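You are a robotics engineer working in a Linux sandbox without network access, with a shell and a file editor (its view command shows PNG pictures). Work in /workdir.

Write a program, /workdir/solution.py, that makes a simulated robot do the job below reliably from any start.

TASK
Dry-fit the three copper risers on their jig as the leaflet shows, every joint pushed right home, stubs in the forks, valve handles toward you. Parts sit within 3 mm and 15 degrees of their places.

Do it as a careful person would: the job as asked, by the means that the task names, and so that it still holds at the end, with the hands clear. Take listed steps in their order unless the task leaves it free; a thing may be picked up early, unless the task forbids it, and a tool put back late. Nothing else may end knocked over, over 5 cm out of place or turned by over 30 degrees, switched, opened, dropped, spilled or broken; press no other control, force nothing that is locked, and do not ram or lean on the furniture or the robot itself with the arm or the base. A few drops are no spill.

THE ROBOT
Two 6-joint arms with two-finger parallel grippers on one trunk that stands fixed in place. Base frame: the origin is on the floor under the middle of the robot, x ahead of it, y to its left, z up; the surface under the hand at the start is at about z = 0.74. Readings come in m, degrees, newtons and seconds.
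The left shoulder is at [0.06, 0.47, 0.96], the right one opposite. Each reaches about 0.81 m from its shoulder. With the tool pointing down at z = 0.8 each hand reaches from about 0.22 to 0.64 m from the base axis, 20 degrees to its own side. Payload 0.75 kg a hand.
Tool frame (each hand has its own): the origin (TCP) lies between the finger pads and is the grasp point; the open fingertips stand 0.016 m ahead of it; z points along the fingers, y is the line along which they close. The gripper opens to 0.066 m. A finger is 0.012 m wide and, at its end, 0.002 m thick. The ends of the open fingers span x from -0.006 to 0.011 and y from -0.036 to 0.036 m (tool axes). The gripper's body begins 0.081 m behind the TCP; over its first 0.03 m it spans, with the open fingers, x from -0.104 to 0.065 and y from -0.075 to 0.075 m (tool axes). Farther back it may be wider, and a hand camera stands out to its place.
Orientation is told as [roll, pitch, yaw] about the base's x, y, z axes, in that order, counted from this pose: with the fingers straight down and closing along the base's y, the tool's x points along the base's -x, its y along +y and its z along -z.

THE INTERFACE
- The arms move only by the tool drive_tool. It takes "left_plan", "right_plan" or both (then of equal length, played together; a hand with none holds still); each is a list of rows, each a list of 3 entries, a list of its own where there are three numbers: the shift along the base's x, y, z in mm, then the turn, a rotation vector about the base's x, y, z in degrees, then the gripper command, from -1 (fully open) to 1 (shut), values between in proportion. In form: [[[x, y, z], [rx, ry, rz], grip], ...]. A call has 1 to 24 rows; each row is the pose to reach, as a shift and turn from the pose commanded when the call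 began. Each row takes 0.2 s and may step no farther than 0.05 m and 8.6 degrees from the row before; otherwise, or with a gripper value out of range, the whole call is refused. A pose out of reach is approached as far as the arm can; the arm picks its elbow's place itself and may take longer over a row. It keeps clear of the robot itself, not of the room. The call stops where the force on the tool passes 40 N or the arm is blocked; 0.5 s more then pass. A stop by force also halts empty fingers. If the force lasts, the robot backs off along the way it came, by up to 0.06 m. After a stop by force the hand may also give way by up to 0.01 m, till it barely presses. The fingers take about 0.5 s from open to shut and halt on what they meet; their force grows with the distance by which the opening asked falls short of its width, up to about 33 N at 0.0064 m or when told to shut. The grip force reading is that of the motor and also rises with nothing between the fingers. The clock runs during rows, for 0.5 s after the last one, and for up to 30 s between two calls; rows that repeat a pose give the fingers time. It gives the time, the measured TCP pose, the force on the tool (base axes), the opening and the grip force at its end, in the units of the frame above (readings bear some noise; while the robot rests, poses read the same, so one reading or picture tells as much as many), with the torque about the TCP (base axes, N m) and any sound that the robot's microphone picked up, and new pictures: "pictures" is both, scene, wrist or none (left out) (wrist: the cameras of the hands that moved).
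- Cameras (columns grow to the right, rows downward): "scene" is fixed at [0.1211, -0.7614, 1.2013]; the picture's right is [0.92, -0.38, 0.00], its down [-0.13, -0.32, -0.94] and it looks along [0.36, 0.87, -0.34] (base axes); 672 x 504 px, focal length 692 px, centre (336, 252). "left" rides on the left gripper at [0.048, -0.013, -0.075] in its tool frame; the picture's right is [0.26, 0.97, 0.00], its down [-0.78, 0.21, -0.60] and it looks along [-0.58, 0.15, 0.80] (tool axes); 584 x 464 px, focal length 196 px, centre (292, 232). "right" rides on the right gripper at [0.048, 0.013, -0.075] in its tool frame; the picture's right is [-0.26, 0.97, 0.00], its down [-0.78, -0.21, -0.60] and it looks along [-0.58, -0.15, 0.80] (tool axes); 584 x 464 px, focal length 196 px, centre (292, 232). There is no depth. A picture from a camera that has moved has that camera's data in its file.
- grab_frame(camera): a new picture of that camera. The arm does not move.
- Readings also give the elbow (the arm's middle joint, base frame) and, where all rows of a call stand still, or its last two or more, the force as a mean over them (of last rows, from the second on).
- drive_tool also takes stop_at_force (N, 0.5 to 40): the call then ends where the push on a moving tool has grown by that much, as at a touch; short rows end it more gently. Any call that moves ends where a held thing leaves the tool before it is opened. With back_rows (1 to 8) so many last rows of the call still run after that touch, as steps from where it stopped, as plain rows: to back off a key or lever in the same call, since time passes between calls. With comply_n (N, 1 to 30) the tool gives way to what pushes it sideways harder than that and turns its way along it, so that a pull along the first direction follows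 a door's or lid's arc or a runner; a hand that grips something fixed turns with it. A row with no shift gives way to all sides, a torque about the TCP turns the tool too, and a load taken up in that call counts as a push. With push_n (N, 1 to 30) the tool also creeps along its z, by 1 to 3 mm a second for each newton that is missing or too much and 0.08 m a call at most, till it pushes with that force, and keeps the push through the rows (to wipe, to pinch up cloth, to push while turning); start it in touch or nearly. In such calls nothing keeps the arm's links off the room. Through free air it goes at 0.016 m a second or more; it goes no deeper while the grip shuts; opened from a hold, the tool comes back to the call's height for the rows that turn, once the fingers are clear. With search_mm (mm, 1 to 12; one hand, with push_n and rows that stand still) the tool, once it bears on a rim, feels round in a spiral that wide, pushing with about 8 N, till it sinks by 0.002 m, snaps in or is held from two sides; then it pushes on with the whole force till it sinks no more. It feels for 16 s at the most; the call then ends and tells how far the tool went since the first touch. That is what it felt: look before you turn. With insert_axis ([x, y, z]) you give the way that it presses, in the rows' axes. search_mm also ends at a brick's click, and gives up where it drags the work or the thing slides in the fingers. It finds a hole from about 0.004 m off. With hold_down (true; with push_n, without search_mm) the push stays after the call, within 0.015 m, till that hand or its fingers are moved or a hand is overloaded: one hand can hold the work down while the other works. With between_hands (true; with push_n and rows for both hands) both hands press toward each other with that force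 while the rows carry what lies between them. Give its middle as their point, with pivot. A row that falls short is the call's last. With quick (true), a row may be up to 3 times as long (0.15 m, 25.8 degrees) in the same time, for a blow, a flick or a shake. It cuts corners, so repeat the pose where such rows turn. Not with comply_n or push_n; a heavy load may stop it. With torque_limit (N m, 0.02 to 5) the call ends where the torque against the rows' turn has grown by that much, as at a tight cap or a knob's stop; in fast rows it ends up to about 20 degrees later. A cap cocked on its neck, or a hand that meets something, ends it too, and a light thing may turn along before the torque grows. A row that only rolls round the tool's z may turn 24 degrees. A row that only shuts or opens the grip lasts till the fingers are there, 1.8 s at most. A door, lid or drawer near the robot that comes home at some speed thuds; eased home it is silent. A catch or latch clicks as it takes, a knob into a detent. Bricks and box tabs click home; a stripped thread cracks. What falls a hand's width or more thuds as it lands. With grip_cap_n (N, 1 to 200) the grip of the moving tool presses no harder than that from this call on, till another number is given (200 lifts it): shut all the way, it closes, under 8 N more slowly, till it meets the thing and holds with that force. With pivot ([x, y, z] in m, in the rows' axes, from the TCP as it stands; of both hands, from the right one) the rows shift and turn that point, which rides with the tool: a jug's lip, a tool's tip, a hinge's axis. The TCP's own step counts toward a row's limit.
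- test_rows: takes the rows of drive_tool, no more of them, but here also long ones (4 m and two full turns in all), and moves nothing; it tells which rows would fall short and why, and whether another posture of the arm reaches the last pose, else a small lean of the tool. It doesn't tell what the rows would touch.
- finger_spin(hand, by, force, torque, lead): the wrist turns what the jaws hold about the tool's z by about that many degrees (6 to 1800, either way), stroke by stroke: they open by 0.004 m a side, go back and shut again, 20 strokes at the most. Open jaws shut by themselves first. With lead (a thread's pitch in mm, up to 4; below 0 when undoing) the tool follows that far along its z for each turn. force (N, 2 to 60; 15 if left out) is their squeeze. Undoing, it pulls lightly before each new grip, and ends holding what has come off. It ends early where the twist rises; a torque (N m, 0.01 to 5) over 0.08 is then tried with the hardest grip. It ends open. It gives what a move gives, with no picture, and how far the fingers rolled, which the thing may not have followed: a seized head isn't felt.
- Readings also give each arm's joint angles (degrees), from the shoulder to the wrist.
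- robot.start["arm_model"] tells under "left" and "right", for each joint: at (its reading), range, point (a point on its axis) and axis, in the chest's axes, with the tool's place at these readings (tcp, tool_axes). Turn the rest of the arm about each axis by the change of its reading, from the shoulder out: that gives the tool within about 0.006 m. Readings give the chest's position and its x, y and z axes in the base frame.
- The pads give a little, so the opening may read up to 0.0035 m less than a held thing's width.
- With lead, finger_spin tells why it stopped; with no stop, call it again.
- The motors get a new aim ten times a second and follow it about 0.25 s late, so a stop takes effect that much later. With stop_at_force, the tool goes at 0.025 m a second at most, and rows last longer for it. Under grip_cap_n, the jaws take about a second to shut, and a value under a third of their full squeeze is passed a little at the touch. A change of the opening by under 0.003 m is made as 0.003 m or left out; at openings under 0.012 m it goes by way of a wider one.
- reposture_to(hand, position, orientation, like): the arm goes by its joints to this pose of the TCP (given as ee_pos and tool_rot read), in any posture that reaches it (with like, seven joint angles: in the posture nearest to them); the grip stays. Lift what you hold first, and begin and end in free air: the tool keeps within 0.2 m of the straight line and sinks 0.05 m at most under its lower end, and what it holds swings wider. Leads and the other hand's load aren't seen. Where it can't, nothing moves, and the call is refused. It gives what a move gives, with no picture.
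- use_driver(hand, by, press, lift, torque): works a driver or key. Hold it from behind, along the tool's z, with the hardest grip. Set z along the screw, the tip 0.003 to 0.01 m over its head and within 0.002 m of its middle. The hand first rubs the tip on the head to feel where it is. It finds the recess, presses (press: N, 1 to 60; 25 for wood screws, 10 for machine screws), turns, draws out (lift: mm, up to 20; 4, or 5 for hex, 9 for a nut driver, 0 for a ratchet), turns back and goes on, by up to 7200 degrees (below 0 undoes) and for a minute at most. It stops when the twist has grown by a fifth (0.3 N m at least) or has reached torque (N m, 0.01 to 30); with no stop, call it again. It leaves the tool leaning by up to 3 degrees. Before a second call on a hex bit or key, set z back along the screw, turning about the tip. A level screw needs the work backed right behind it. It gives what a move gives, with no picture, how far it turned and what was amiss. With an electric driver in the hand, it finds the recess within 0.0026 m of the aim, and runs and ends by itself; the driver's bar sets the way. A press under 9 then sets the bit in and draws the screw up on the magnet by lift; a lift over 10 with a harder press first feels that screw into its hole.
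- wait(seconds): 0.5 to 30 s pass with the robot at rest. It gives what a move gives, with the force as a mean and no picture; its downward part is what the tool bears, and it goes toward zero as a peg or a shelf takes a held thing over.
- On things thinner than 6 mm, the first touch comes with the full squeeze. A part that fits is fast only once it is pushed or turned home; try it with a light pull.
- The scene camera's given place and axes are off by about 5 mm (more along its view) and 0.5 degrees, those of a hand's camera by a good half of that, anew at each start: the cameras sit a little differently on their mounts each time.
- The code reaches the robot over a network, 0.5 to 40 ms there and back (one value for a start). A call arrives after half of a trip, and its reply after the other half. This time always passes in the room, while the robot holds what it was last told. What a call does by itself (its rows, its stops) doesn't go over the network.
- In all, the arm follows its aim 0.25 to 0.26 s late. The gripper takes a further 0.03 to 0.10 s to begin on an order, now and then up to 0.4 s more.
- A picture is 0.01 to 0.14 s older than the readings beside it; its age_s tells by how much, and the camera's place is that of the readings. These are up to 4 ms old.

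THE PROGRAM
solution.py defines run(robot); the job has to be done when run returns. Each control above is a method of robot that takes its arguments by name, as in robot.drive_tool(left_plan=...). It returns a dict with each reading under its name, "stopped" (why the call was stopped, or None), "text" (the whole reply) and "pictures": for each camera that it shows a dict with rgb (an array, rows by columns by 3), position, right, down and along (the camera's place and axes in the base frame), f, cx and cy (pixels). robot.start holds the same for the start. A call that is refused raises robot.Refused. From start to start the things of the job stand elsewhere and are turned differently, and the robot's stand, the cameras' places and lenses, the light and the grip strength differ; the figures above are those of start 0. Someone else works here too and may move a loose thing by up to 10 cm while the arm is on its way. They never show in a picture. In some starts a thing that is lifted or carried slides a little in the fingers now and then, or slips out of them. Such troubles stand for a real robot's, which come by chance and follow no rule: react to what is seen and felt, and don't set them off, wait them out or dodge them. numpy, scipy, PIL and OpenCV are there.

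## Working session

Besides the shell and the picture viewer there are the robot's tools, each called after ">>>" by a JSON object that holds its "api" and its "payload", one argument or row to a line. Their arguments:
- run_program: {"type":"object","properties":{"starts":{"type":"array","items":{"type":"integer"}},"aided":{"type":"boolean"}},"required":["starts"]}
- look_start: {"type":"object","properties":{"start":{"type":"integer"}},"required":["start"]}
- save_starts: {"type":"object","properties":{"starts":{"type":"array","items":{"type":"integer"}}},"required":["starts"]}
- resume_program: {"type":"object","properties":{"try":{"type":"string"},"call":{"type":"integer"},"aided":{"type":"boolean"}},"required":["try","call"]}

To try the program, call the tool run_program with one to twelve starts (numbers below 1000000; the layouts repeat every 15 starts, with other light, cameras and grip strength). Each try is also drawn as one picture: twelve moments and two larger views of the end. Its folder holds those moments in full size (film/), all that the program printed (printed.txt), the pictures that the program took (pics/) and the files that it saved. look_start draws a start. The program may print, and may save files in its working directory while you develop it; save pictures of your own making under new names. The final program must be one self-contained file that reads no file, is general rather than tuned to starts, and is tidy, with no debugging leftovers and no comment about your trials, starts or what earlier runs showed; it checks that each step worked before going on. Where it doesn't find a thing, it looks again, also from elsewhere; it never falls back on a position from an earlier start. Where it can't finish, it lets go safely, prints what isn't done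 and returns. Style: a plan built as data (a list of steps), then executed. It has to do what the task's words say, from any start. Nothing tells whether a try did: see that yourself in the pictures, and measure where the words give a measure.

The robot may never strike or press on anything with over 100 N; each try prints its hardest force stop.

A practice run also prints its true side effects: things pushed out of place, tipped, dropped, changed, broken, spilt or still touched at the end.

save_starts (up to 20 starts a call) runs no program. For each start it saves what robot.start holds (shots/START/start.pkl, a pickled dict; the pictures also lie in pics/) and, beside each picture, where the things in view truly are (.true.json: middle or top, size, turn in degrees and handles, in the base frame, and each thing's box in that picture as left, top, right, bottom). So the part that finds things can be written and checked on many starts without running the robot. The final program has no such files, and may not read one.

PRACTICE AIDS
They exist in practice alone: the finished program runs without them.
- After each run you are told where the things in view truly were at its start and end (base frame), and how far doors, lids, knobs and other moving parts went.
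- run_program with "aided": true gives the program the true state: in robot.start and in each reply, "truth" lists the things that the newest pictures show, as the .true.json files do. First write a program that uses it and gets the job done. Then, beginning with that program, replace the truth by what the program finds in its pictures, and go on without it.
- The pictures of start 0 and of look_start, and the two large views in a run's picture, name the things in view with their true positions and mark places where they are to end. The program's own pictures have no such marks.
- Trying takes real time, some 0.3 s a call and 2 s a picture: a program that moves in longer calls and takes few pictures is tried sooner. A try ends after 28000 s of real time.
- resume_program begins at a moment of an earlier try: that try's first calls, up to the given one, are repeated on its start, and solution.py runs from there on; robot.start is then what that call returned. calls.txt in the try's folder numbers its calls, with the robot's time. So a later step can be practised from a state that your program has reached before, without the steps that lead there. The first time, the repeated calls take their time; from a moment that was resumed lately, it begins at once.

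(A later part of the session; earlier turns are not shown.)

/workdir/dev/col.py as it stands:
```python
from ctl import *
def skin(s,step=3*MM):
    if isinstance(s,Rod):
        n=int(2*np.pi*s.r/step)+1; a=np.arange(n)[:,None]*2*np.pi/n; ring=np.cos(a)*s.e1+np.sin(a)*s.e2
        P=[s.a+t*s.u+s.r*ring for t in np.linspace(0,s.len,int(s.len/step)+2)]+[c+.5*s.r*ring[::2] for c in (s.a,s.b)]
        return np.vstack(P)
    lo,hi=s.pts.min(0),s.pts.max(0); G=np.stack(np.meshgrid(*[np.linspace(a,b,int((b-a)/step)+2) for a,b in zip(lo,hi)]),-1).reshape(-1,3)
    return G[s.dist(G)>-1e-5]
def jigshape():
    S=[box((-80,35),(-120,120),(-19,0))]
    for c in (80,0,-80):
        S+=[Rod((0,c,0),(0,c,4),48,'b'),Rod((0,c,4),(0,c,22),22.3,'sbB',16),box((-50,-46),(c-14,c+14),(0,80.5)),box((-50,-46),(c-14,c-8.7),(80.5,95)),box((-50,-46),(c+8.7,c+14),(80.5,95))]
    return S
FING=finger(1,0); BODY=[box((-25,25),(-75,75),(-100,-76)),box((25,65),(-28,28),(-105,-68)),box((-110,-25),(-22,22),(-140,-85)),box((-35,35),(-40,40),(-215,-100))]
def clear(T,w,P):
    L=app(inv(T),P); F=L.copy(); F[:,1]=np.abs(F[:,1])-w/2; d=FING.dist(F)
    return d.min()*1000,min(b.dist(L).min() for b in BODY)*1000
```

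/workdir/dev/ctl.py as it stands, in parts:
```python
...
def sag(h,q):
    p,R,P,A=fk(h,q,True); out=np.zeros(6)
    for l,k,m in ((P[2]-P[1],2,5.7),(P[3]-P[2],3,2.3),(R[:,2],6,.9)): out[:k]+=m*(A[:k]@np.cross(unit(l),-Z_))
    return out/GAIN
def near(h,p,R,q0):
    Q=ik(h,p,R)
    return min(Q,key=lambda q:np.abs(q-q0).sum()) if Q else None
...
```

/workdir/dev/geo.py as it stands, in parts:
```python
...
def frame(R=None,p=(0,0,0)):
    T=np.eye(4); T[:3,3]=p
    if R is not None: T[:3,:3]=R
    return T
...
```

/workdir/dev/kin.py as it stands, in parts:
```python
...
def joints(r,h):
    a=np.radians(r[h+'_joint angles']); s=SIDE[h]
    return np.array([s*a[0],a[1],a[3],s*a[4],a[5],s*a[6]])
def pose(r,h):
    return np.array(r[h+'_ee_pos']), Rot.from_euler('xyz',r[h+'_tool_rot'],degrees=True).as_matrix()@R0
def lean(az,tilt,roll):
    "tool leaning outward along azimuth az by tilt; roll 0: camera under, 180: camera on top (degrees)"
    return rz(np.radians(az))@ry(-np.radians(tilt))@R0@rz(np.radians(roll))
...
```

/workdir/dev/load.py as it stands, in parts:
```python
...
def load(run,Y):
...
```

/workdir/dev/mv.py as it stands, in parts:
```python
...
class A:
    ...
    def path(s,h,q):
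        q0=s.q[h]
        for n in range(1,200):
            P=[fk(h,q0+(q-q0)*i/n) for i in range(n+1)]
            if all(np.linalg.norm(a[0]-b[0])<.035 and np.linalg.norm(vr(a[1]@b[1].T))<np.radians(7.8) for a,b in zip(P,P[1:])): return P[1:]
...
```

>>> {"api": "resume_program", "payload": {
  "try": "008_start6",
  "call": 19,
  "aided": true
}}

```text
start 6: the program ran to its end; ended at 174 s after 129 calls; force stops 0; side effects: rs medium1 is still touched; picture: runs/010_start6/film.png
truly, at the start (base frame, m): medium cut tube middle [0.408, 0.172, 0.778], turned 90.0 degrees; medium cut tube middle [0.456, 0.218, 0.778], turned 90.0 degrees; medium cut tube middle [0.504, 0.172, 0.778], turned 90.0 degrees; bright copper tee middle [0.29, 0.131, 0.749], turned -154.0 degrees; bright copper tee middle [0.291, -0.084, 0.749], turned 169.0 degrees; bright copper elbow middle [0.38, -0.019, 0.749], turned 176.0 degrees; long cut tube middle [0.538, -0.19, 0.754], turned 0.0 degrees; bright end cap middle [0.546, 0.14, 0.747], turned 58.0 degrees; long cut tube middle [0.49, -0.19, 0.754], turned 0.0 degrees; bright end cap middle [0.433, -0.026, 0.747], turned 80.0 degrees; long cut tube middle [0.442, -0.19, 0.754], turned 0.0 degrees; bright end cap middle [0.425, 0.062, 0.747], turned 7.0 degrees; short cut tube middle [0.306, 0.251, 0.762], turned 70.0 degrees; short cut tube middle [0.437, 0.276, 0.762], turned -10.0 degrees; red-handled ball valve middle [0.385, -0.103, 0.765], turned -90.0 degrees; water hammer arrester middle [0.363, 0.21, 0.78], turned 49.0 degrees
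truly, at the end (base frame, m): medium cut tube middle [0.546, 0.082, 0.813], turned 52.0 degrees; medium cut tube middle [0.456, 0.218, 0.778], turned 90.0 degrees; medium cut tube middle [0.504, 0.172, 0.778], turned 90.0 degrees; bright copper tee middle [0.29, 0.131, 0.749], turned -154.0 degrees; bright copper tee middle [0.291, -0.084, 0.749], turned 169.0 degrees; bright copper elbow middle [0.38, -0.019, 0.749], turned 176.0 degrees; long cut tube middle [0.538, -0.19, 0.754], turned 0.0 degrees; bright end cap middle [0.546, 0.14, 0.747], turned 58.0 degrees; long cut tube middle [0.49, -0.19, 0.754], turned 0.0 degrees; bright end cap middle [0.433, -0.026, 0.747], turned 80.0 degrees; long cut tube middle [0.442, -0.19, 0.754], turned 0.0 degrees; bright end cap middle [0.425, 0.062, 0.747], turned 7.0 degrees; short cut tube middle [0.306, 0.251, 0.762], turned 70.0 degrees; short cut tube middle [0.437, 0.276, 0.762], turned -10.0 degrees; red-handled ball valve middle [0.385, -0.103, 0.765], turned -90.0 degrees; water hammer arrester middle [0.363, 0.21, 0.78], turned 49.0 degrees
```

```bash
cd /workdir; R=$(ls -d runs/* | tail -1); cat $R/exp.txt | cut -c1-230; cp $R/fit.png tmp/m.png
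```

```text
[1] go [-0.08 -0.04 -6.05 -0.42 -0.17  0.43] F [-8.4, -9.5, 0.4] [0.07, 0.01, -0.07] w 0.066 0.0
   truth fit [0.544, 0.08, 0.82] 4 [0.787, 0.853] tcp [542.66  80.06 846.01]
tip [-1.33 78.5  24.74] axis [-0.48  0.46] {'z': array([-0.74,  0.31, -1.68, -0.15, -0.16,  0.  ]), 'n': 177, 'hit': 0.7799219004824197, 'sd': array([0.53, 0.45, 0.55, 0.47, 0.58, 0.  ])}
   truth fit [0.544, 0.082, 0.82] 4 [0.787, 0.853] tcp [542.9   81.98 845.9 ]
tip [-1.22 80.45 23.09] axis [-0.86  0.18] {'z': array([-0.28, -0.16, -0.77,  0.05, -0.33,  0.  ]), 'n': 174, 'hit': 0.7135479423684065, 'sd': array([0.55, 0.46, 0.59, 0.49, 0.6 , 0.  ])}
   truth fit [0.544, 0.083, 0.822] 5 [0.788, 0.855] tcp [543.39  83.34 847.62]
tip [-2.17 82.85 23.74] axis [ 0.29 -0.88] {'z': array([-0.16, -0.03, -0.55,  0.19,  0.14,  0.  ]), 'n': 175, 'hit': 0.7108886753436893, 'sd': array([0.59, 0.53, 0.67, 0.56, 0.66, 0.  ])}
0 aim [ 0. -0.] hover [ 1.65 -0.74  5.83] down [ 4.33 -0.55  4.29] F [0.2, -0.2, 1.2] [0.549, 0.081, 0.824] 4
1 aim [-0. -0.] hover [-0.37  1.69  2.37] down [4.22 0.12 3.59] F [-2.0, 1.3, 2.1] [0.549, 0.081, 0.824] 4
2 aim [0. 0.] hover [1.68 2.46 2.16] down [ 1.68 -1.16  1.06] F [-5.2, 3.8, 1.3] [0.547, 0.08, 0.821] 4
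3 aim [0. 0.] hover [ 0.16 -1.6   4.03] down [ 0.81 -1.68  0.88] F [-4.7, 2.6, 2.0] [0.546, 0.079, 0.821] 4
4 aim [0. 0.] hover [ 0.77 -1.24  4.52] down [-1.03 -1.69 -1.04] F [-6.4, 3.7, 1.5] [0.545, 0.079, 0.819] 5
5 aim [ 0. -0.] hover [ 1.35 -2.01  7.57] down [-0.61 -1.24 -2.49] F [0.4, -0.7, 1.4] [0.545, 0.08, 0.817] 5
6 aim [ 0. -0.] hover [0.66 1.09 1.41] down [ 0.03  2.09 -3.17] F [-3.5, 1.8, 2.1] [0.546, 0.083, 0.817] 4
7 aim [ 0. -0.] hover [-2.2   0.31  0.53] down [-2.3  -0.37 -4.63] F [-6.6, 3.8, 1.0] [0.544, 0.081, 0.815] 5
8 aim [0. 0.] hover [ 1.03 -0.14  3.38] down [-0.1   0.27 -3.32] F [-4.2, 2.3, 2.9] [0.546, 0.081, 0.817] 5
9 aim [-0. -0.] hover [1.57 0.1  5.39] down [-1.88  0.46 -6.78] F [-6.0, 4.6, 1.8] [0.544, 0.082, 0.813] 5
10 aim [-1.89 -1.5 ] hover [-1.25  0.22  1.91] down [-1.92 -1.09 -6.18] F [-3.7, 3.1, 2.6] [0.544, 0.08, 0.814] 5
11 aim [0.68 0.59] hover [-2.29 -1.38  0.29] down [ 0.75 -0.19 -3.38] F [-2.8, 0.7, 0.9] [0.546, 0.081, 0.816] 5
12 aim [ 0.46 -0.47] hover [ 1.06 -2.08  2.93] down [ 0.34  0.29 -4.98] F [-4.0, 2.5, 1.3] [0.546, 0.081, 0.815] 5
13 aim [1.99 1.92] hover [0.73 3.03 0.95] down [ 1.93  1.65 -4.2 ] F [-2.0, 1.9, 1.5] [0.548, 0.083, 0.816] 5
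14 aim [0.74 0.6 ] hover [2.55 1.32 4.93] down [ 1.68  1.33 -4.09] F [-2.8, 1.5, 2.3] [0.548, 0.083, 0.816] 5
15 aim [ 0.75 -0.44] hover [ 2.26 -1.01  6.23] down [ 1.38  0.08 -7.79] F [-6.4, 4.0, 2.8] [0.547, 0.081, 0.812] 5
16 aim [-1.46  0.89] hover [-2.88  1.49 -1.62] down [-1.06  1.15 -4.17] F [-5.5, 3.1, 1.6] [0.544, 0.082, 0.816] 5
17 aim [ 0.1  -0.76] hover [-0.21 -0.09  0.56] down [ 1.45 -0.7  -1.26] F [-3.0, 2.4, 1.9] [0.547, 0.08, 0.819] 5
18 aim [-0.06  1.56] hover [-0.56 -0.2   4.7 ] down [-1.17  1.5  -5.75] F [-6.2, 4.2, 1.6] [0.545, 0.082, 0.814] 5
19 aim [ 1.74 -0.57] hover [ 1.38 -0.73  2.76] down [ 2.98  0.41 -3.42] F [-2.1, 1.3, 1.2] [0.549, 0.081, 0.816] 5
20 aim [ 0.29 -0.71] hover [1.11 0.12 2.13] down [ 0.92  0.53 -3.75] F [-3.8, 1.8, 3.1] [0.547, 0.081, 0.816] 5
21 aim [ 0.38 -0.65] hover [-0.72  0.43  1.44] down [ 3.19 -0.84 -3.18] F [6.2, -2.4, -0.3] [0.549, 0.08, 0.817] 5
22 aim [-0.43  1.56] hover [0.85 0.33 3.5 ] down [-1.12  0.61 -3.51] F [-6.3, 3.0, 0.9] [0.545, 0.081, 0.816] 5
23 aim [-1.09  0.49] hover [-2.28  0.86  1.07] down [ 0.04  0.96 -3.7 ] F [-6.7, 3.1, 1.2] [0.546, 0.082, 0.816] 5
24 aim [-1.66  1.33] hover [-1.52 -0.07  2.83] down [ 2.11  2.22 -2.72] F [6.9, -2.7, -1.4] [0.547, 0.083, 0.817] 5
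25 aim [ 1.15 -1.04] hover [4.03 0.45 3.42] down [ 0.16 -0.94 -2.84] F [-7.4, 5.0, 1.2] [0.546, 0.08, 0.817] 5
26 aim [ 1.51 -1.77] hover [ 0.79 -2.03  4.58] down [ 3.24 -2.55 -2.71] F [-2.3, 1.4, 2.4] [0.549, 0.078, 0.817] 5
27 aim [-0.66 -1.4 ] hover [ 0.04 -1.46  3.06] down [ 1.78 -1.43 -1.06] F [2.8, -0.4, -0.4] [0.547, 0.08, 0.818] 5
28 aim [-0.2   1.19] hover [-2.37 -2.1   2.22] down [ 3.04  1.53 -2.25] F [-3.3, 0.7, 1.7] [0.549, 0.083, 0.818] 5
29 aim [-1.08 -1.79] hover [3.21 1.52 2.92] down [-0.35 -3.09 -2.02] F [-4.9, 3.4, 1.4] [0.545, 0.078, 0.818] 6
30 aim [-0.38 -1.21] hover [-1.51 -1.93  3.24] down [ 0.06 -2.14 -2.33] F [-5.9, 3.5, 0.9] [0.546, 0.079, 0.818] 5
31 aim [-1.64  0.32] hover [-3.38 -2.02  2.46] down [-0.5   0.35 -5.55] F [5.0, -4.1, -1.1] [0.545, 0.081, 0.814] 5
32 aim [-0.81  0.69] hover [ 0.07 -0.42  5.19] down [ 1.88  0.22 -3.43] F [0.4, -0.2, 1.7] [0.547, 0.081, 0.816] 5
33 aim [-1.2   1.77] hover [0.91 3.17 2.  ] down [-1.9   3.65 -4.88] F [-3.8, 2.6, 2.1] [0.544, 0.084, 0.815] 5
34 aim [-0.54 -1.58] hover [-1.42 -0.58  2.4 ] down [ 0.52 -1.11 -2.66] F [-1.8, 0.9, 2.4] [0.546, 0.08, 0.817] 5
35 aim [0.52 1.71] hover [-2.3  -0.31  1.9 ] down [ 1.01  2.15 -5.17] F [-7.9, 4.0, 2.1] [0.547, 0.083, 0.815] 6
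36 aim [-0.24  1.82] hover [0.45 2.42 2.9 ] down [ 0.87  1.33 -3.27] F [-3.9, 3.1, 1.7] [0.547, 0.082, 0.817] 6
37 aim [-0.  -0.3] hover [1.65 1.48 3.32] down [ 1.68 -1.24 -3.46] F [-2.9, 2.1, 2.4] [0.547, 0.08, 0.816] 6
38 aim [0.48 1.98] hover [0.46 1.54 1.79] down [ 2.83  0.52 -0.74] F [-1.3, -0.5, 2.7] [0.548, 0.081, 0.819] 5
39 aim [ 1.8  -0.16] hover [ 2.5  -0.05  5.05] down [ 0.22  0.6  -7.  ] F [-6.6, 3.8, 2.1] [0.546, 0.082, 0.813] 6
```

```bash
cd /workdir; cat > tmp/a.py <<'E'
import sys; sys.path.insert(0,'/workdir/dev')
from ctl import *
L=pickle.load(open('runs/010_start6/log.pkl','rb')); h='left'
q=joints(L[0]['r'],h); p,R=fk(h,q-sag(h,q)); E=[];D=[];DC=[]; qp=q; qcp=q-sag(h,q)
for i,l in enumerate(L):
    a=l.get('args',{}).get(h+'_plan')
    if not a: continue
    p=p+np.array(a[-1][0])/1000; R=rv(np.radians(a[-1][1]))@R; q=near(h,*pose(l['r'],h),joints(l['r'],h)); qc=near(h,p,R,q)
    E.append(np.degrees(q-qc-sag(h,q))); D.append(np.degrees(q-qp)); DC.append(np.degrees(qc-qcp)); qp=q; qcp=qc
E,D,DC=map(np.array,(E,D,DC)); E-=E.mean(0)
for i in range(20,50): print(i,'dcmd',DC[i],'dq',D[i],'e',E[i])
print(E.std(0)); print(np.corrcoef(E.T)); print([np.corrcoef(E[1:,j],E[:-1,j])[0,1].round(2) for j in range(6)])
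for j in range(6):
    m=np.abs(D[:,j])>.15; c=np.polyfit(np.sign(D[m,j]),E[m,j],1); print(j,c,np.std(E[m,j]-np.polyval(c,np.sign(D[m,j]))))
E
python3 tmp/a.py
```

```text
20 dcmd [ 0.02 -2.58  0.44  0.22 -0.36 -0.95] dq [-0.01 -0.85  0.31  0.34 -0.22 -0.97] e [-0.36  0.69 -0.29 -0.22  0.16  0.15]
21 dcmd [-0.68  0.56  0.29  0.73  0.84 -0.62] dq [-0.    0.01  0.4   0.34  0.94 -0.14] e [ 0.32  0.13 -0.18 -0.59  0.27  0.62]
22 dcmd [ 0.21  1.54 -0.02 -1.05  0.2   2.23] dq [-0.02  0.39  0.04  0.13  0.06  0.59] e [ 0.09 -1.01 -0.11  0.6   0.12 -1.01]
23 dcmd [ 0.29 -1.14 -1.48  1.23 -1.88 -2.13] dq [ 0.01 -0.02 -0.72  0.56 -1.67 -0.9 ] e [-0.2   0.11  0.65 -0.09  0.33  0.22]
24 dcmd [ 0.16 -0.02  0.83 -1.12  0.48  1.65] dq [ 0.04  0.06 -0.1  -0.54  0.12  0.78] e [-0.32  0.19 -0.28  0.49 -0.03 -0.65]
25 dcmd [ 0.04  1.5  -0.13 -0.59  0.85  0.51] dq [ 0.    0.53  0.13 -0.74  0.44  0.94] e [-0.36 -0.77 -0.02  0.34 -0.45 -0.22]
26 dcmd [ 0.03 -2.45  0.18  0.38 -0.49 -1.14] dq [ 0.05 -0.82  0.04  0.39 -0.37 -0.98] e [-0.34  0.87 -0.16  0.35 -0.32 -0.05]
27 dcmd [-0.55  0.74  0.02  0.48  0.33 -0.43] dq [ 0.02  0.03 -0.05 -0.02  0.62 -0.01] e [ 0.23  0.17 -0.24 -0.15 -0.04  0.37]
28 dcmd [-0.04  1.67 -0.08 -0.45  0.29  1.34] dq [-0.02  0.59  0.17 -0.34  0.29  0.7 ] e [ 0.25 -0.91  0.02 -0.03 -0.04 -0.27]
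29 dcmd [ 0.22 -2.48  0.23  0.39 -0.54 -1.14] dq [-0.   -0.95  0.04  0.44 -0.39 -0.86] e [ 0.03  0.63 -0.18  0.01  0.11  0.01]
30 dcmd [-0.02  1.6  -0.   -0.1   0.28  0.65] dq [ 0.    0.06 -0.04  0.03  0.27  0.08] e [ 0.05 -0.92 -0.21  0.15  0.1  -0.56]
31 dcmd [-0.21  1.08 -0.08 -0.54  0.3   0.83] dq [-0.03  1.15  0.14 -0.64  0.06  1.19] e [ 0.23 -0.85  0.01  0.05 -0.15 -0.2 ]
32 dcmd [-0.18 -2.5   0.23  0.5  -0.66 -1.4 ] dq [-0.03 -1.01  0.02  0.45 -0.46 -1.  ] e [ 0.39  0.65 -0.2  -0.01  0.06  0.19]
33 dcmd [-0.1   0.78 -0.01  0.34  0.36 -0.32] dq [-0.03  0.   -0.01  0.17  0.08 -0.32] e [ 0.47 -0.13 -0.2  -0.17 -0.22  0.2 ]
34 dcmd [-0.21  1.65 -0.1  -0.51  0.61  1.21] dq [-0.24  0.88  0.08 -0.28  0.88  0.84] e [ 0.44 -0.91 -0.01  0.06  0.05 -0.17]
35 dcmd [ 0.9  -0.79 -2.14  1.2  -2.54 -1.99] dq [ 0.13  0.   -1.43  0.98 -2.29 -1.26] e [-0.33 -0.12  0.7  -0.18  0.3   0.56]
36 dcmd [-0.13 -1.01  0.92 -0.11  0.88  0.07] dq [-0.   -0.04  0.02  0.07  0.32 -0.2 ] e [-0.2   0.84 -0.2  -0.   -0.25  0.29]
37 dcmd [ 0.29  2.17 -0.03 -0.47  0.56  1.4 ] dq [ 0.17  0.3   0.29 -0.57  0.92  0.96] e [-0.31 -1.03  0.13 -0.1   0.11 -0.15]
38 dcmd [-0.29 -2.52  0.36  0.25 -0.28 -1.07] dq [ 0.03 -0.49 -0.01  0.56 -0.44 -0.71] e [ 0.01  1.   -0.24  0.21 -0.05  0.2 ]
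39 dcmd [ 0.36  0.94 -0.03 -0.74 -0.16  1.22] dq [ 0.   -0.02 -0.03 -1.03  0.12  0.98] e [-0.35  0.04 -0.25 -0.1   0.23 -0.04]
40 dcmd [-0.21  1.5  -0.08  0.39  0.5  -0.91] dq [ 0.01  0.67  0.04  0.46  0.34 -0.82] e [-0.13 -0.8  -0.12 -0.02  0.07  0.05]
41 dcmd [ 0.48 -2.45  0.11  0.4  -0.75  0.27] dq [ 0.24 -0.98  0.15  0.29 -0.55  0.13] e [-0.37  0.68 -0.09 -0.13  0.28 -0.08]
42 dcmd [-0.21  1.57  0.09 -0.24  0.36  0.13] dq [-0.01  0.09  0.34 -0.06  0.21  0.12] e [-0.17 -0.8   0.15  0.05  0.13 -0.09]
43 dcmd [-0.03  0.7  -0.01 -0.78  0.72  0.94] dq [ 0.03  0.71 -0.14 -0.88  0.48  1.13] e [-0.11 -0.79  0.02 -0.06 -0.12  0.1 ]
44 dcmd [-0.32 -2.34 -0.1   0.61 -0.88 -1.52] dq [-0.02 -0.93 -0.04  0.77 -0.95 -1.53] e [ 0.19  0.62  0.08  0.09 -0.19  0.09]
45 dcmd [-0.03  1.62 -0.07  0.    0.22  0.54] dq [-0.    0.03 -0.06 -0.16  0.55  0.24] e [ 0.22 -0.97  0.09 -0.06  0.13 -0.2 ]
46 dcmd [-0.18  0.99 -0.09 -0.36  0.4   0.7 ] dq [-0.03  0.92  0.03 -0.49  0.4   0.81] e [ 0.38 -1.06  0.22 -0.18  0.13 -0.1 ]
47 dcmd [-0.07 -2.41  0.1   0.39 -0.49 -1.22] dq [ 0.02 -0.35 -0.01  0.28 -0.72 -0.72] e [ 0.47  1.    0.1  -0.29 -0.1   0.41]
48 dcmd [ 0.05  1.19 -1.19  0.42 -0.77 -0.52] dq [-0.04 -0.03 -1.34  0.56 -0.91 -0.61] e [ 0.38 -0.23 -0.05 -0.16 -0.24  0.31]
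49 dcmd [-0.18  1.84  0.28  0.24  0.69  0.84] dq [-0.29  1.22  0.1   0.5   0.96  0.56] e [ 0.27 -0.85 -0.22  0.12  0.04  0.03]
[0.27 0.76 0.28 0.24 0.22 0.36]
[[ 1.   -0.11 -0.01 -0.02 -0.08 -0.08]
 [-0.11  1.   -0.18 -0.07 -0.21  0.3 ]
 [-0.01 -0.18  1.   -0.32  0.47  0.37]
 [-0.02 -0.07 -0.32  1.   -0.44 -0.78]
 [-0.08 -0.21  0.47 -0.44  1.    0.29]
 [-0.08  0.3   0.37 -0.78  0.29  1.  ]]
[np.float64(0.55), np.float64(-0.25), np.float64(0.18), np.float64(0.09), np.float64(0.19), np.float64(-0.13)]
0 [-0.32  0.02] 0.06341438762640746
1 [-0.88 -0.03] 0.1512285737417566
2 [-0.17 -0.01] 0.3172932589363103
3 [-0.05 -0.01] 0.24515146610010474
4 [ 0.01 -0.01] 0.22658663410379376
5 [-0.21 -0.01] 0.27505815988529936
```

View /workdir/tmp/m.png

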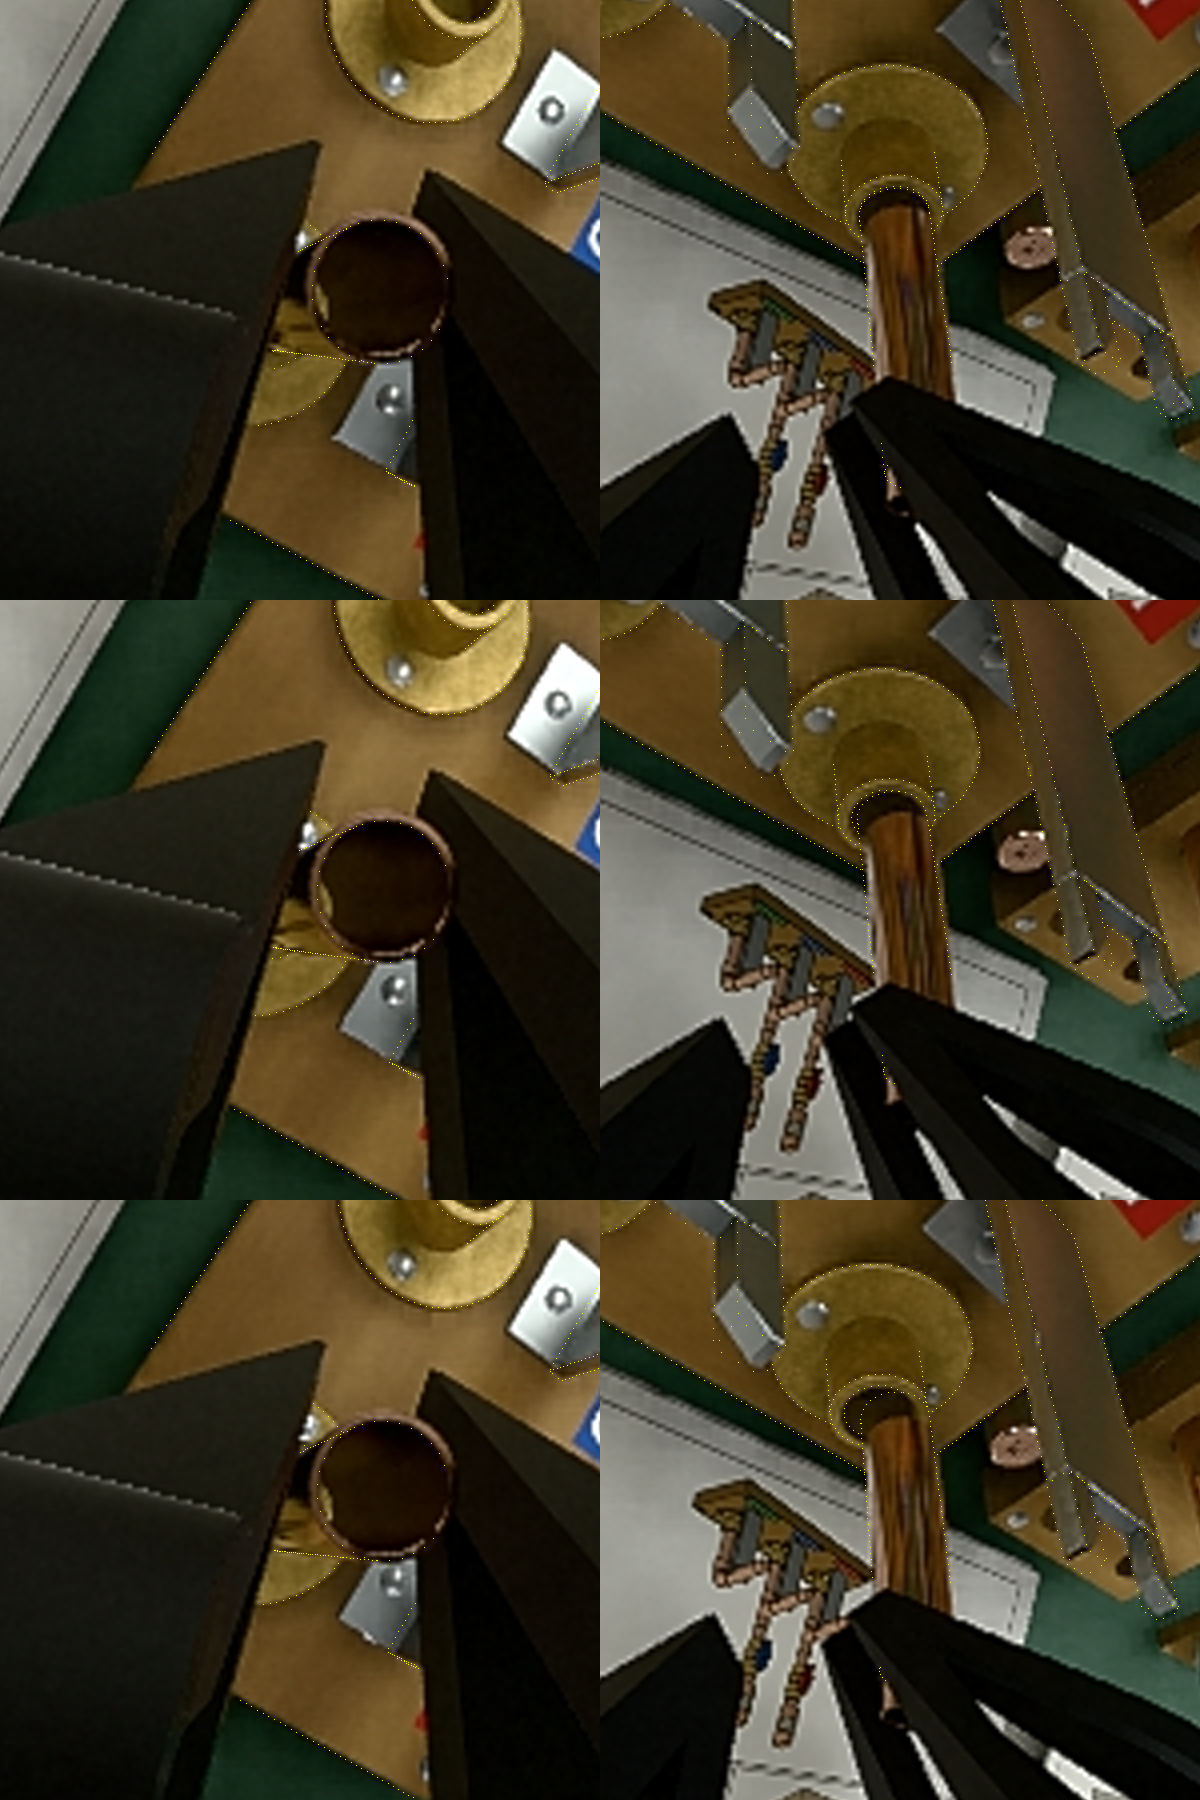

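```bash
cd /workdir; cat > solution.py <<'E'
import sys; sys.path.insert(0,'/workdir/dev')
from fit import *
def run(robot):
    out=open('exp.txt','w'); c=C(robot,pickle.load(open('/workdir/tmp/cal45.pkl','rb'))[2],out); h='left'
    c.go(h,frame(lean(-78,40,170),(.5,.08,.95)),straight=False,tries=1)
    def test(tag,plans,**k):
        P=[];Q=[]
        for p in plans:
            r=robot.drive_tool(left_plan=[[list(map(float,x)),[0,0,0],-1] for x in p],**k); a,R=pose(r,h); P.append(a*1000); Q.append(np.degrees(near(h,a,R,joints(r,h))))
        P=np.array(P); Q=np.array(Q); print(tag,'sd p',P.std(0),'sd q',Q.std(0),'\n',(Q-Q[0]).T.round(2)[[0,1,2,3,4]],file=out,flush=True)
    z=[0,0,0]
    test('zero1',[[z]]*10); test('zero6',[[z]*6]*10)
    test('tiny',[[[0,.05*(-1)**i,0]] for i in range(10)])
    test('tiny6',[[[0,.05*(-1)**i,0]]*6 for i in range(10)])
    test('loop',[[[0,0,-10],[0,0,-10],z]]*10)
    test('loop hold',[[[0,0,-10],[0,0,-10],z,z,z,z,z]]*10)
    test('loop stop',[[[0,0,-10],[0,0,-10],z]]*10,stop_at_force=30)
    test('zero1',[[z]]*10)
    out.close()
E
```

```text
(no output)
```

>>> {"api": "run_program", "payload": {
  "starts": [6]
}}

```text
start 6: the program ran to its end; ended at 107 s after 81 calls; force stops 0; side effects: none; picture: runs/011_start6/film.png
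truly, at the start (base frame, m): medium cut tube middle [0.408, 0.172, 0.778], turned 90.0 degrees; medium cut tube middle [0.456, 0.218, 0.778], turned 90.0 degrees; medium cut tube middle [0.504, 0.172, 0.778], turned 90.0 degrees; bright copper tee middle [0.29, 0.131, 0.749], turned -154.0 degrees; bright copper tee middle [0.291, -0.084, 0.749], turned 169.0 degrees; bright copper elbow middle [0.38, -0.019, 0.749], turned 176.0 degrees; long cut tube middle [0.538, -0.19, 0.754], turned 0.0 degrees; bright end cap middle [0.546, 0.14, 0.747], turned 58.0 degrees; long cut tube middle [0.49, -0.19, 0.754], turned 0.0 degrees; bright end cap middle [0.433, -0.026, 0.747], turned 80.0 degrees; long cut tube middle [0.442, -0.19, 0.754], turned 0.0 degrees; bright end cap middle [0.425, 0.062, 0.747], turned 7.0 degrees; short cut tube middle [0.306, 0.251, 0.762], turned 70.0 degrees; short cut tube middle [0.437, 0.276, 0.762], turned -10.0 degrees; red-handled ball valve middle [0.385, -0.103, 0.765], turned -90.0 degrees; water hammer arrester middle [0.363, 0.21, 0.78], turned 49.0 degrees
truly, at the end (base frame, m): medium cut tube middle [0.408, 0.172, 0.778], turned 90.0 degrees; medium cut tube middle [0.456, 0.218, 0.778], turned 90.0 degrees; medium cut tube middle [0.504, 0.172, 0.778], turned 90.0 degrees; bright copper tee middle [0.29, 0.131, 0.749], turned -154.0 degrees; bright copper tee middle [0.291, -0.084, 0.749], turned 169.0 degrees; bright copper elbow middle [0.38, -0.019, 0.749], turned 176.0 degrees; long cut tube middle [0.538, -0.19, 0.754], turned 0.0 degrees; bright end cap middle [0.546, 0.14, 0.747], turned 58.0 degrees; long cut tube middle [0.49, -0.19, 0.754], turned 0.0 degrees; bright end cap middle [0.433, -0.026, 0.747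], turned 80.0 degrees; long cut tube middle [0.442, -0.19, 0.754], turned 0.0 degrees; bright end cap middle [0.425, 0.062, 0.747], turned 7.0 degrees; short cut tube middle [0.306, 0.251, 0.762], turned 70.0 degrees; short cut tube middle [0.437, 0.276, 0.762], turned -10.0 degrees; red-handled ball valve middle [0.385, -0.103, 0.765], turned -90.0 degrees; water hammer arrester middle [0.363, 0.21, 0.78], turned 49.0 degrees
```

```bash
cd /workdir; R=$(ls -d runs/* | tail -1); cat $R/exp.txt | cut -c1-230
```

```text
[1] go [-2.65 -0.12 -2.54  0.04  0.57 -0.  ] F [-4.5, 2.2, 0.4] [0.09, 0.01, -0.1] w 0.066 0.0
zero1 sd p [0.33 0.26 0.24] sd q [0.01 0.03 0.04 0.1  0.13 0.04] 
 [[ 0.    0.01  0.02  0.02  0.03  0.02  0.02  0.03  0.06  0.02]
 [ 0.   -0.01  0.01  0.03  0.02  0.02  0.02  0.04  0.1   0.03]
 [ 0.    0.02  0.   -0.03  0.    0.03  0.03  0.01 -0.11  0.02]
 [ 0.   -0.01 -0.01 -0.01 -0.03  0.01  0.01  0.   -0.06 -0.34]
 [ 0.   -0.   -0.    0.01 -0.   -0.08 -0.08 -0.08  0.06 -0.43]]
zero6 sd p [0.1  0.32 0.63] sd q [0.04 0.05 0.05 0.05 0.06 0.07] 
 [[ 0.    0.03  0.03  0.04  0.08  0.13  0.12  0.07  0.08  0.09]
 [ 0.    0.08  0.07  0.07  0.08  0.14  0.17  0.15  0.15  0.14]
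 [ 0.   -0.12 -0.03  0.01  0.07  0.02 -0.04 -0.    0.03  0.06]
 [ 0.    0.03  0.04  0.01 -0.04 -0.15 -0.02  0.03  0.   -0.01]
 [ 0.    0.18  0.07  0.05  0.01  0.11  0.19  0.1   0.07  0.05]]
tiny sd p [0.12 0.12 0.09] sd q [0.02 0.01 0.01 0.01 0.01 0.03] 
 [[ 0.    0.01  0.01  0.03  0.03  0.04  0.05  0.05  0.05  0.06]
 [ 0.    0.02  0.02  0.02  0.02  0.04  0.03  0.03  0.03  0.05]
 [ 0.   -0.02 -0.02 -0.01 -0.01 -0.03 -0.01 -0.01  0.   -0.03]
 [ 0.   -0.   -0.   -0.02 -0.02 -0.02 -0.03 -0.03 -0.04 -0.04]
 [ 0.    0.    0.    0.01  0.01  0.01  0.01  0.01 -0.    0.01]]
tiny6 sd p [0.22 0.18 0.39] sd q [0.03 0.06 0.05 0.03 0.06 0.05] 
 [[ 0.    0.04  0.03  0.06  0.07  0.08  0.09  0.09  0.1   0.1 ]
 [ 0.    0.06  0.09  0.15  0.15  0.17  0.17  0.19  0.19  0.19]
 [ 0.   -0.08 -0.15 -0.18 -0.15 -0.17 -0.14 -0.16 -0.14 -0.14]
 [ 0.   -0.09  0.04  0.01 -0.   -0.01 -0.02 -0.03 -0.04 -0.04]
 [ 0.    0.12  0.21  0.2   0.18  0.18  0.17  0.17  0.15  0.15]]
loop sd p [0.38 0.25 0.39] sd q [0.02 0.07 0.13 0.07 0.11 0.09] 
 [[ 0.    0.01  0.02  0.02  0.04  0.05  0.03 -0.    0.03  0.04]
 [ 0.    0.11  0.1   0.16  0.15  0.17  0.23  0.22  0.24  0.22]
 [ 0.   -0.2  -0.15 -0.43 -0.38 -0.36 -0.37 -0.34 -0.38 -0.32]
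 [ 0.    0.07 -0.09  0.1  -0.04 -0.14 -0.09 -0.   -0.06 -0.09]
 [ 0.    0.22 -0.01  0.29  0.2   0.09  0.13  0.01  0.27  0.23]]
loop hold sd p [0.35 0.31 0.8 ] sd q [0.02 0.03 0.19 0.09 0.14 0.11] 
 [[ 0.    0.06  0.04  0.02  0.04  0.03  0.04  0.05  0.03  0.04]
 [ 0.    0.04  0.01  0.06  0.08  0.04  0.04 -0.   -0.02  0.07]
 [ 0.   -0.05  0.08 -0.37 -0.07 -0.04  0.13  0.35  0.19 -0.2 ]
 [ 0.    0.05 -0.03  0.16  0.05  0.02 -0.07 -0.1  -0.03  0.21]
 [ 0.    0.12 -0.11  0.26  0.1  -0.04 -0.17 -0.23 -0.03  0.14]]
loop stop sd p [0.44 0.28 0.8 ] sd q [0.01 0.03 0.13 0.06 0.08 0.08] 
 [[ 0.    0.02  0.    0.02  0.02  0.    0.03  0.   -0.01  0.  ]
 [ 0.    0.    0.02  0.07  0.03  0.04  0.08  0.04  0.05  0.08]
 [ 0.   -0.1   0.02 -0.09 -0.07 -0.29 -0.34  0.05  0.07  0.01]
 [ 0.    0.11  0.04  0.03  0.08  0.13 -0.01  0.02  0.15  0.02]
 [ 0.    0.18  0.05  0.17  0.13  0.21  0.03  0.01 -0.02  0.01]]
zero1 sd p [0.2  0.15 0.4 ] sd q [0.01 0.03 0.08 0.04 0.07 0.05] 
 [[ 0.   -0.   -0.03 -0.02 -0.02 -0.    0.01 -0.    0.   -0.02]
 [ 0.    0.01 -0.03 -0.06 -0.05 -0.01  0.    0.01  0.02 -0.05]
 [ 0.   -0.06 -0.04  0.02 -0.02 -0.13 -0.17 -0.19 -0.22 -0.1 ]
 [ 0.    0.03  0.13  0.    0.02  0.01  0.02  0.03  0.04 -0.  ]
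 [ 0.    0.04 -0.04 -0.12 -0.09  0.03  0.05  0.06  0.08 -0.11]]
```

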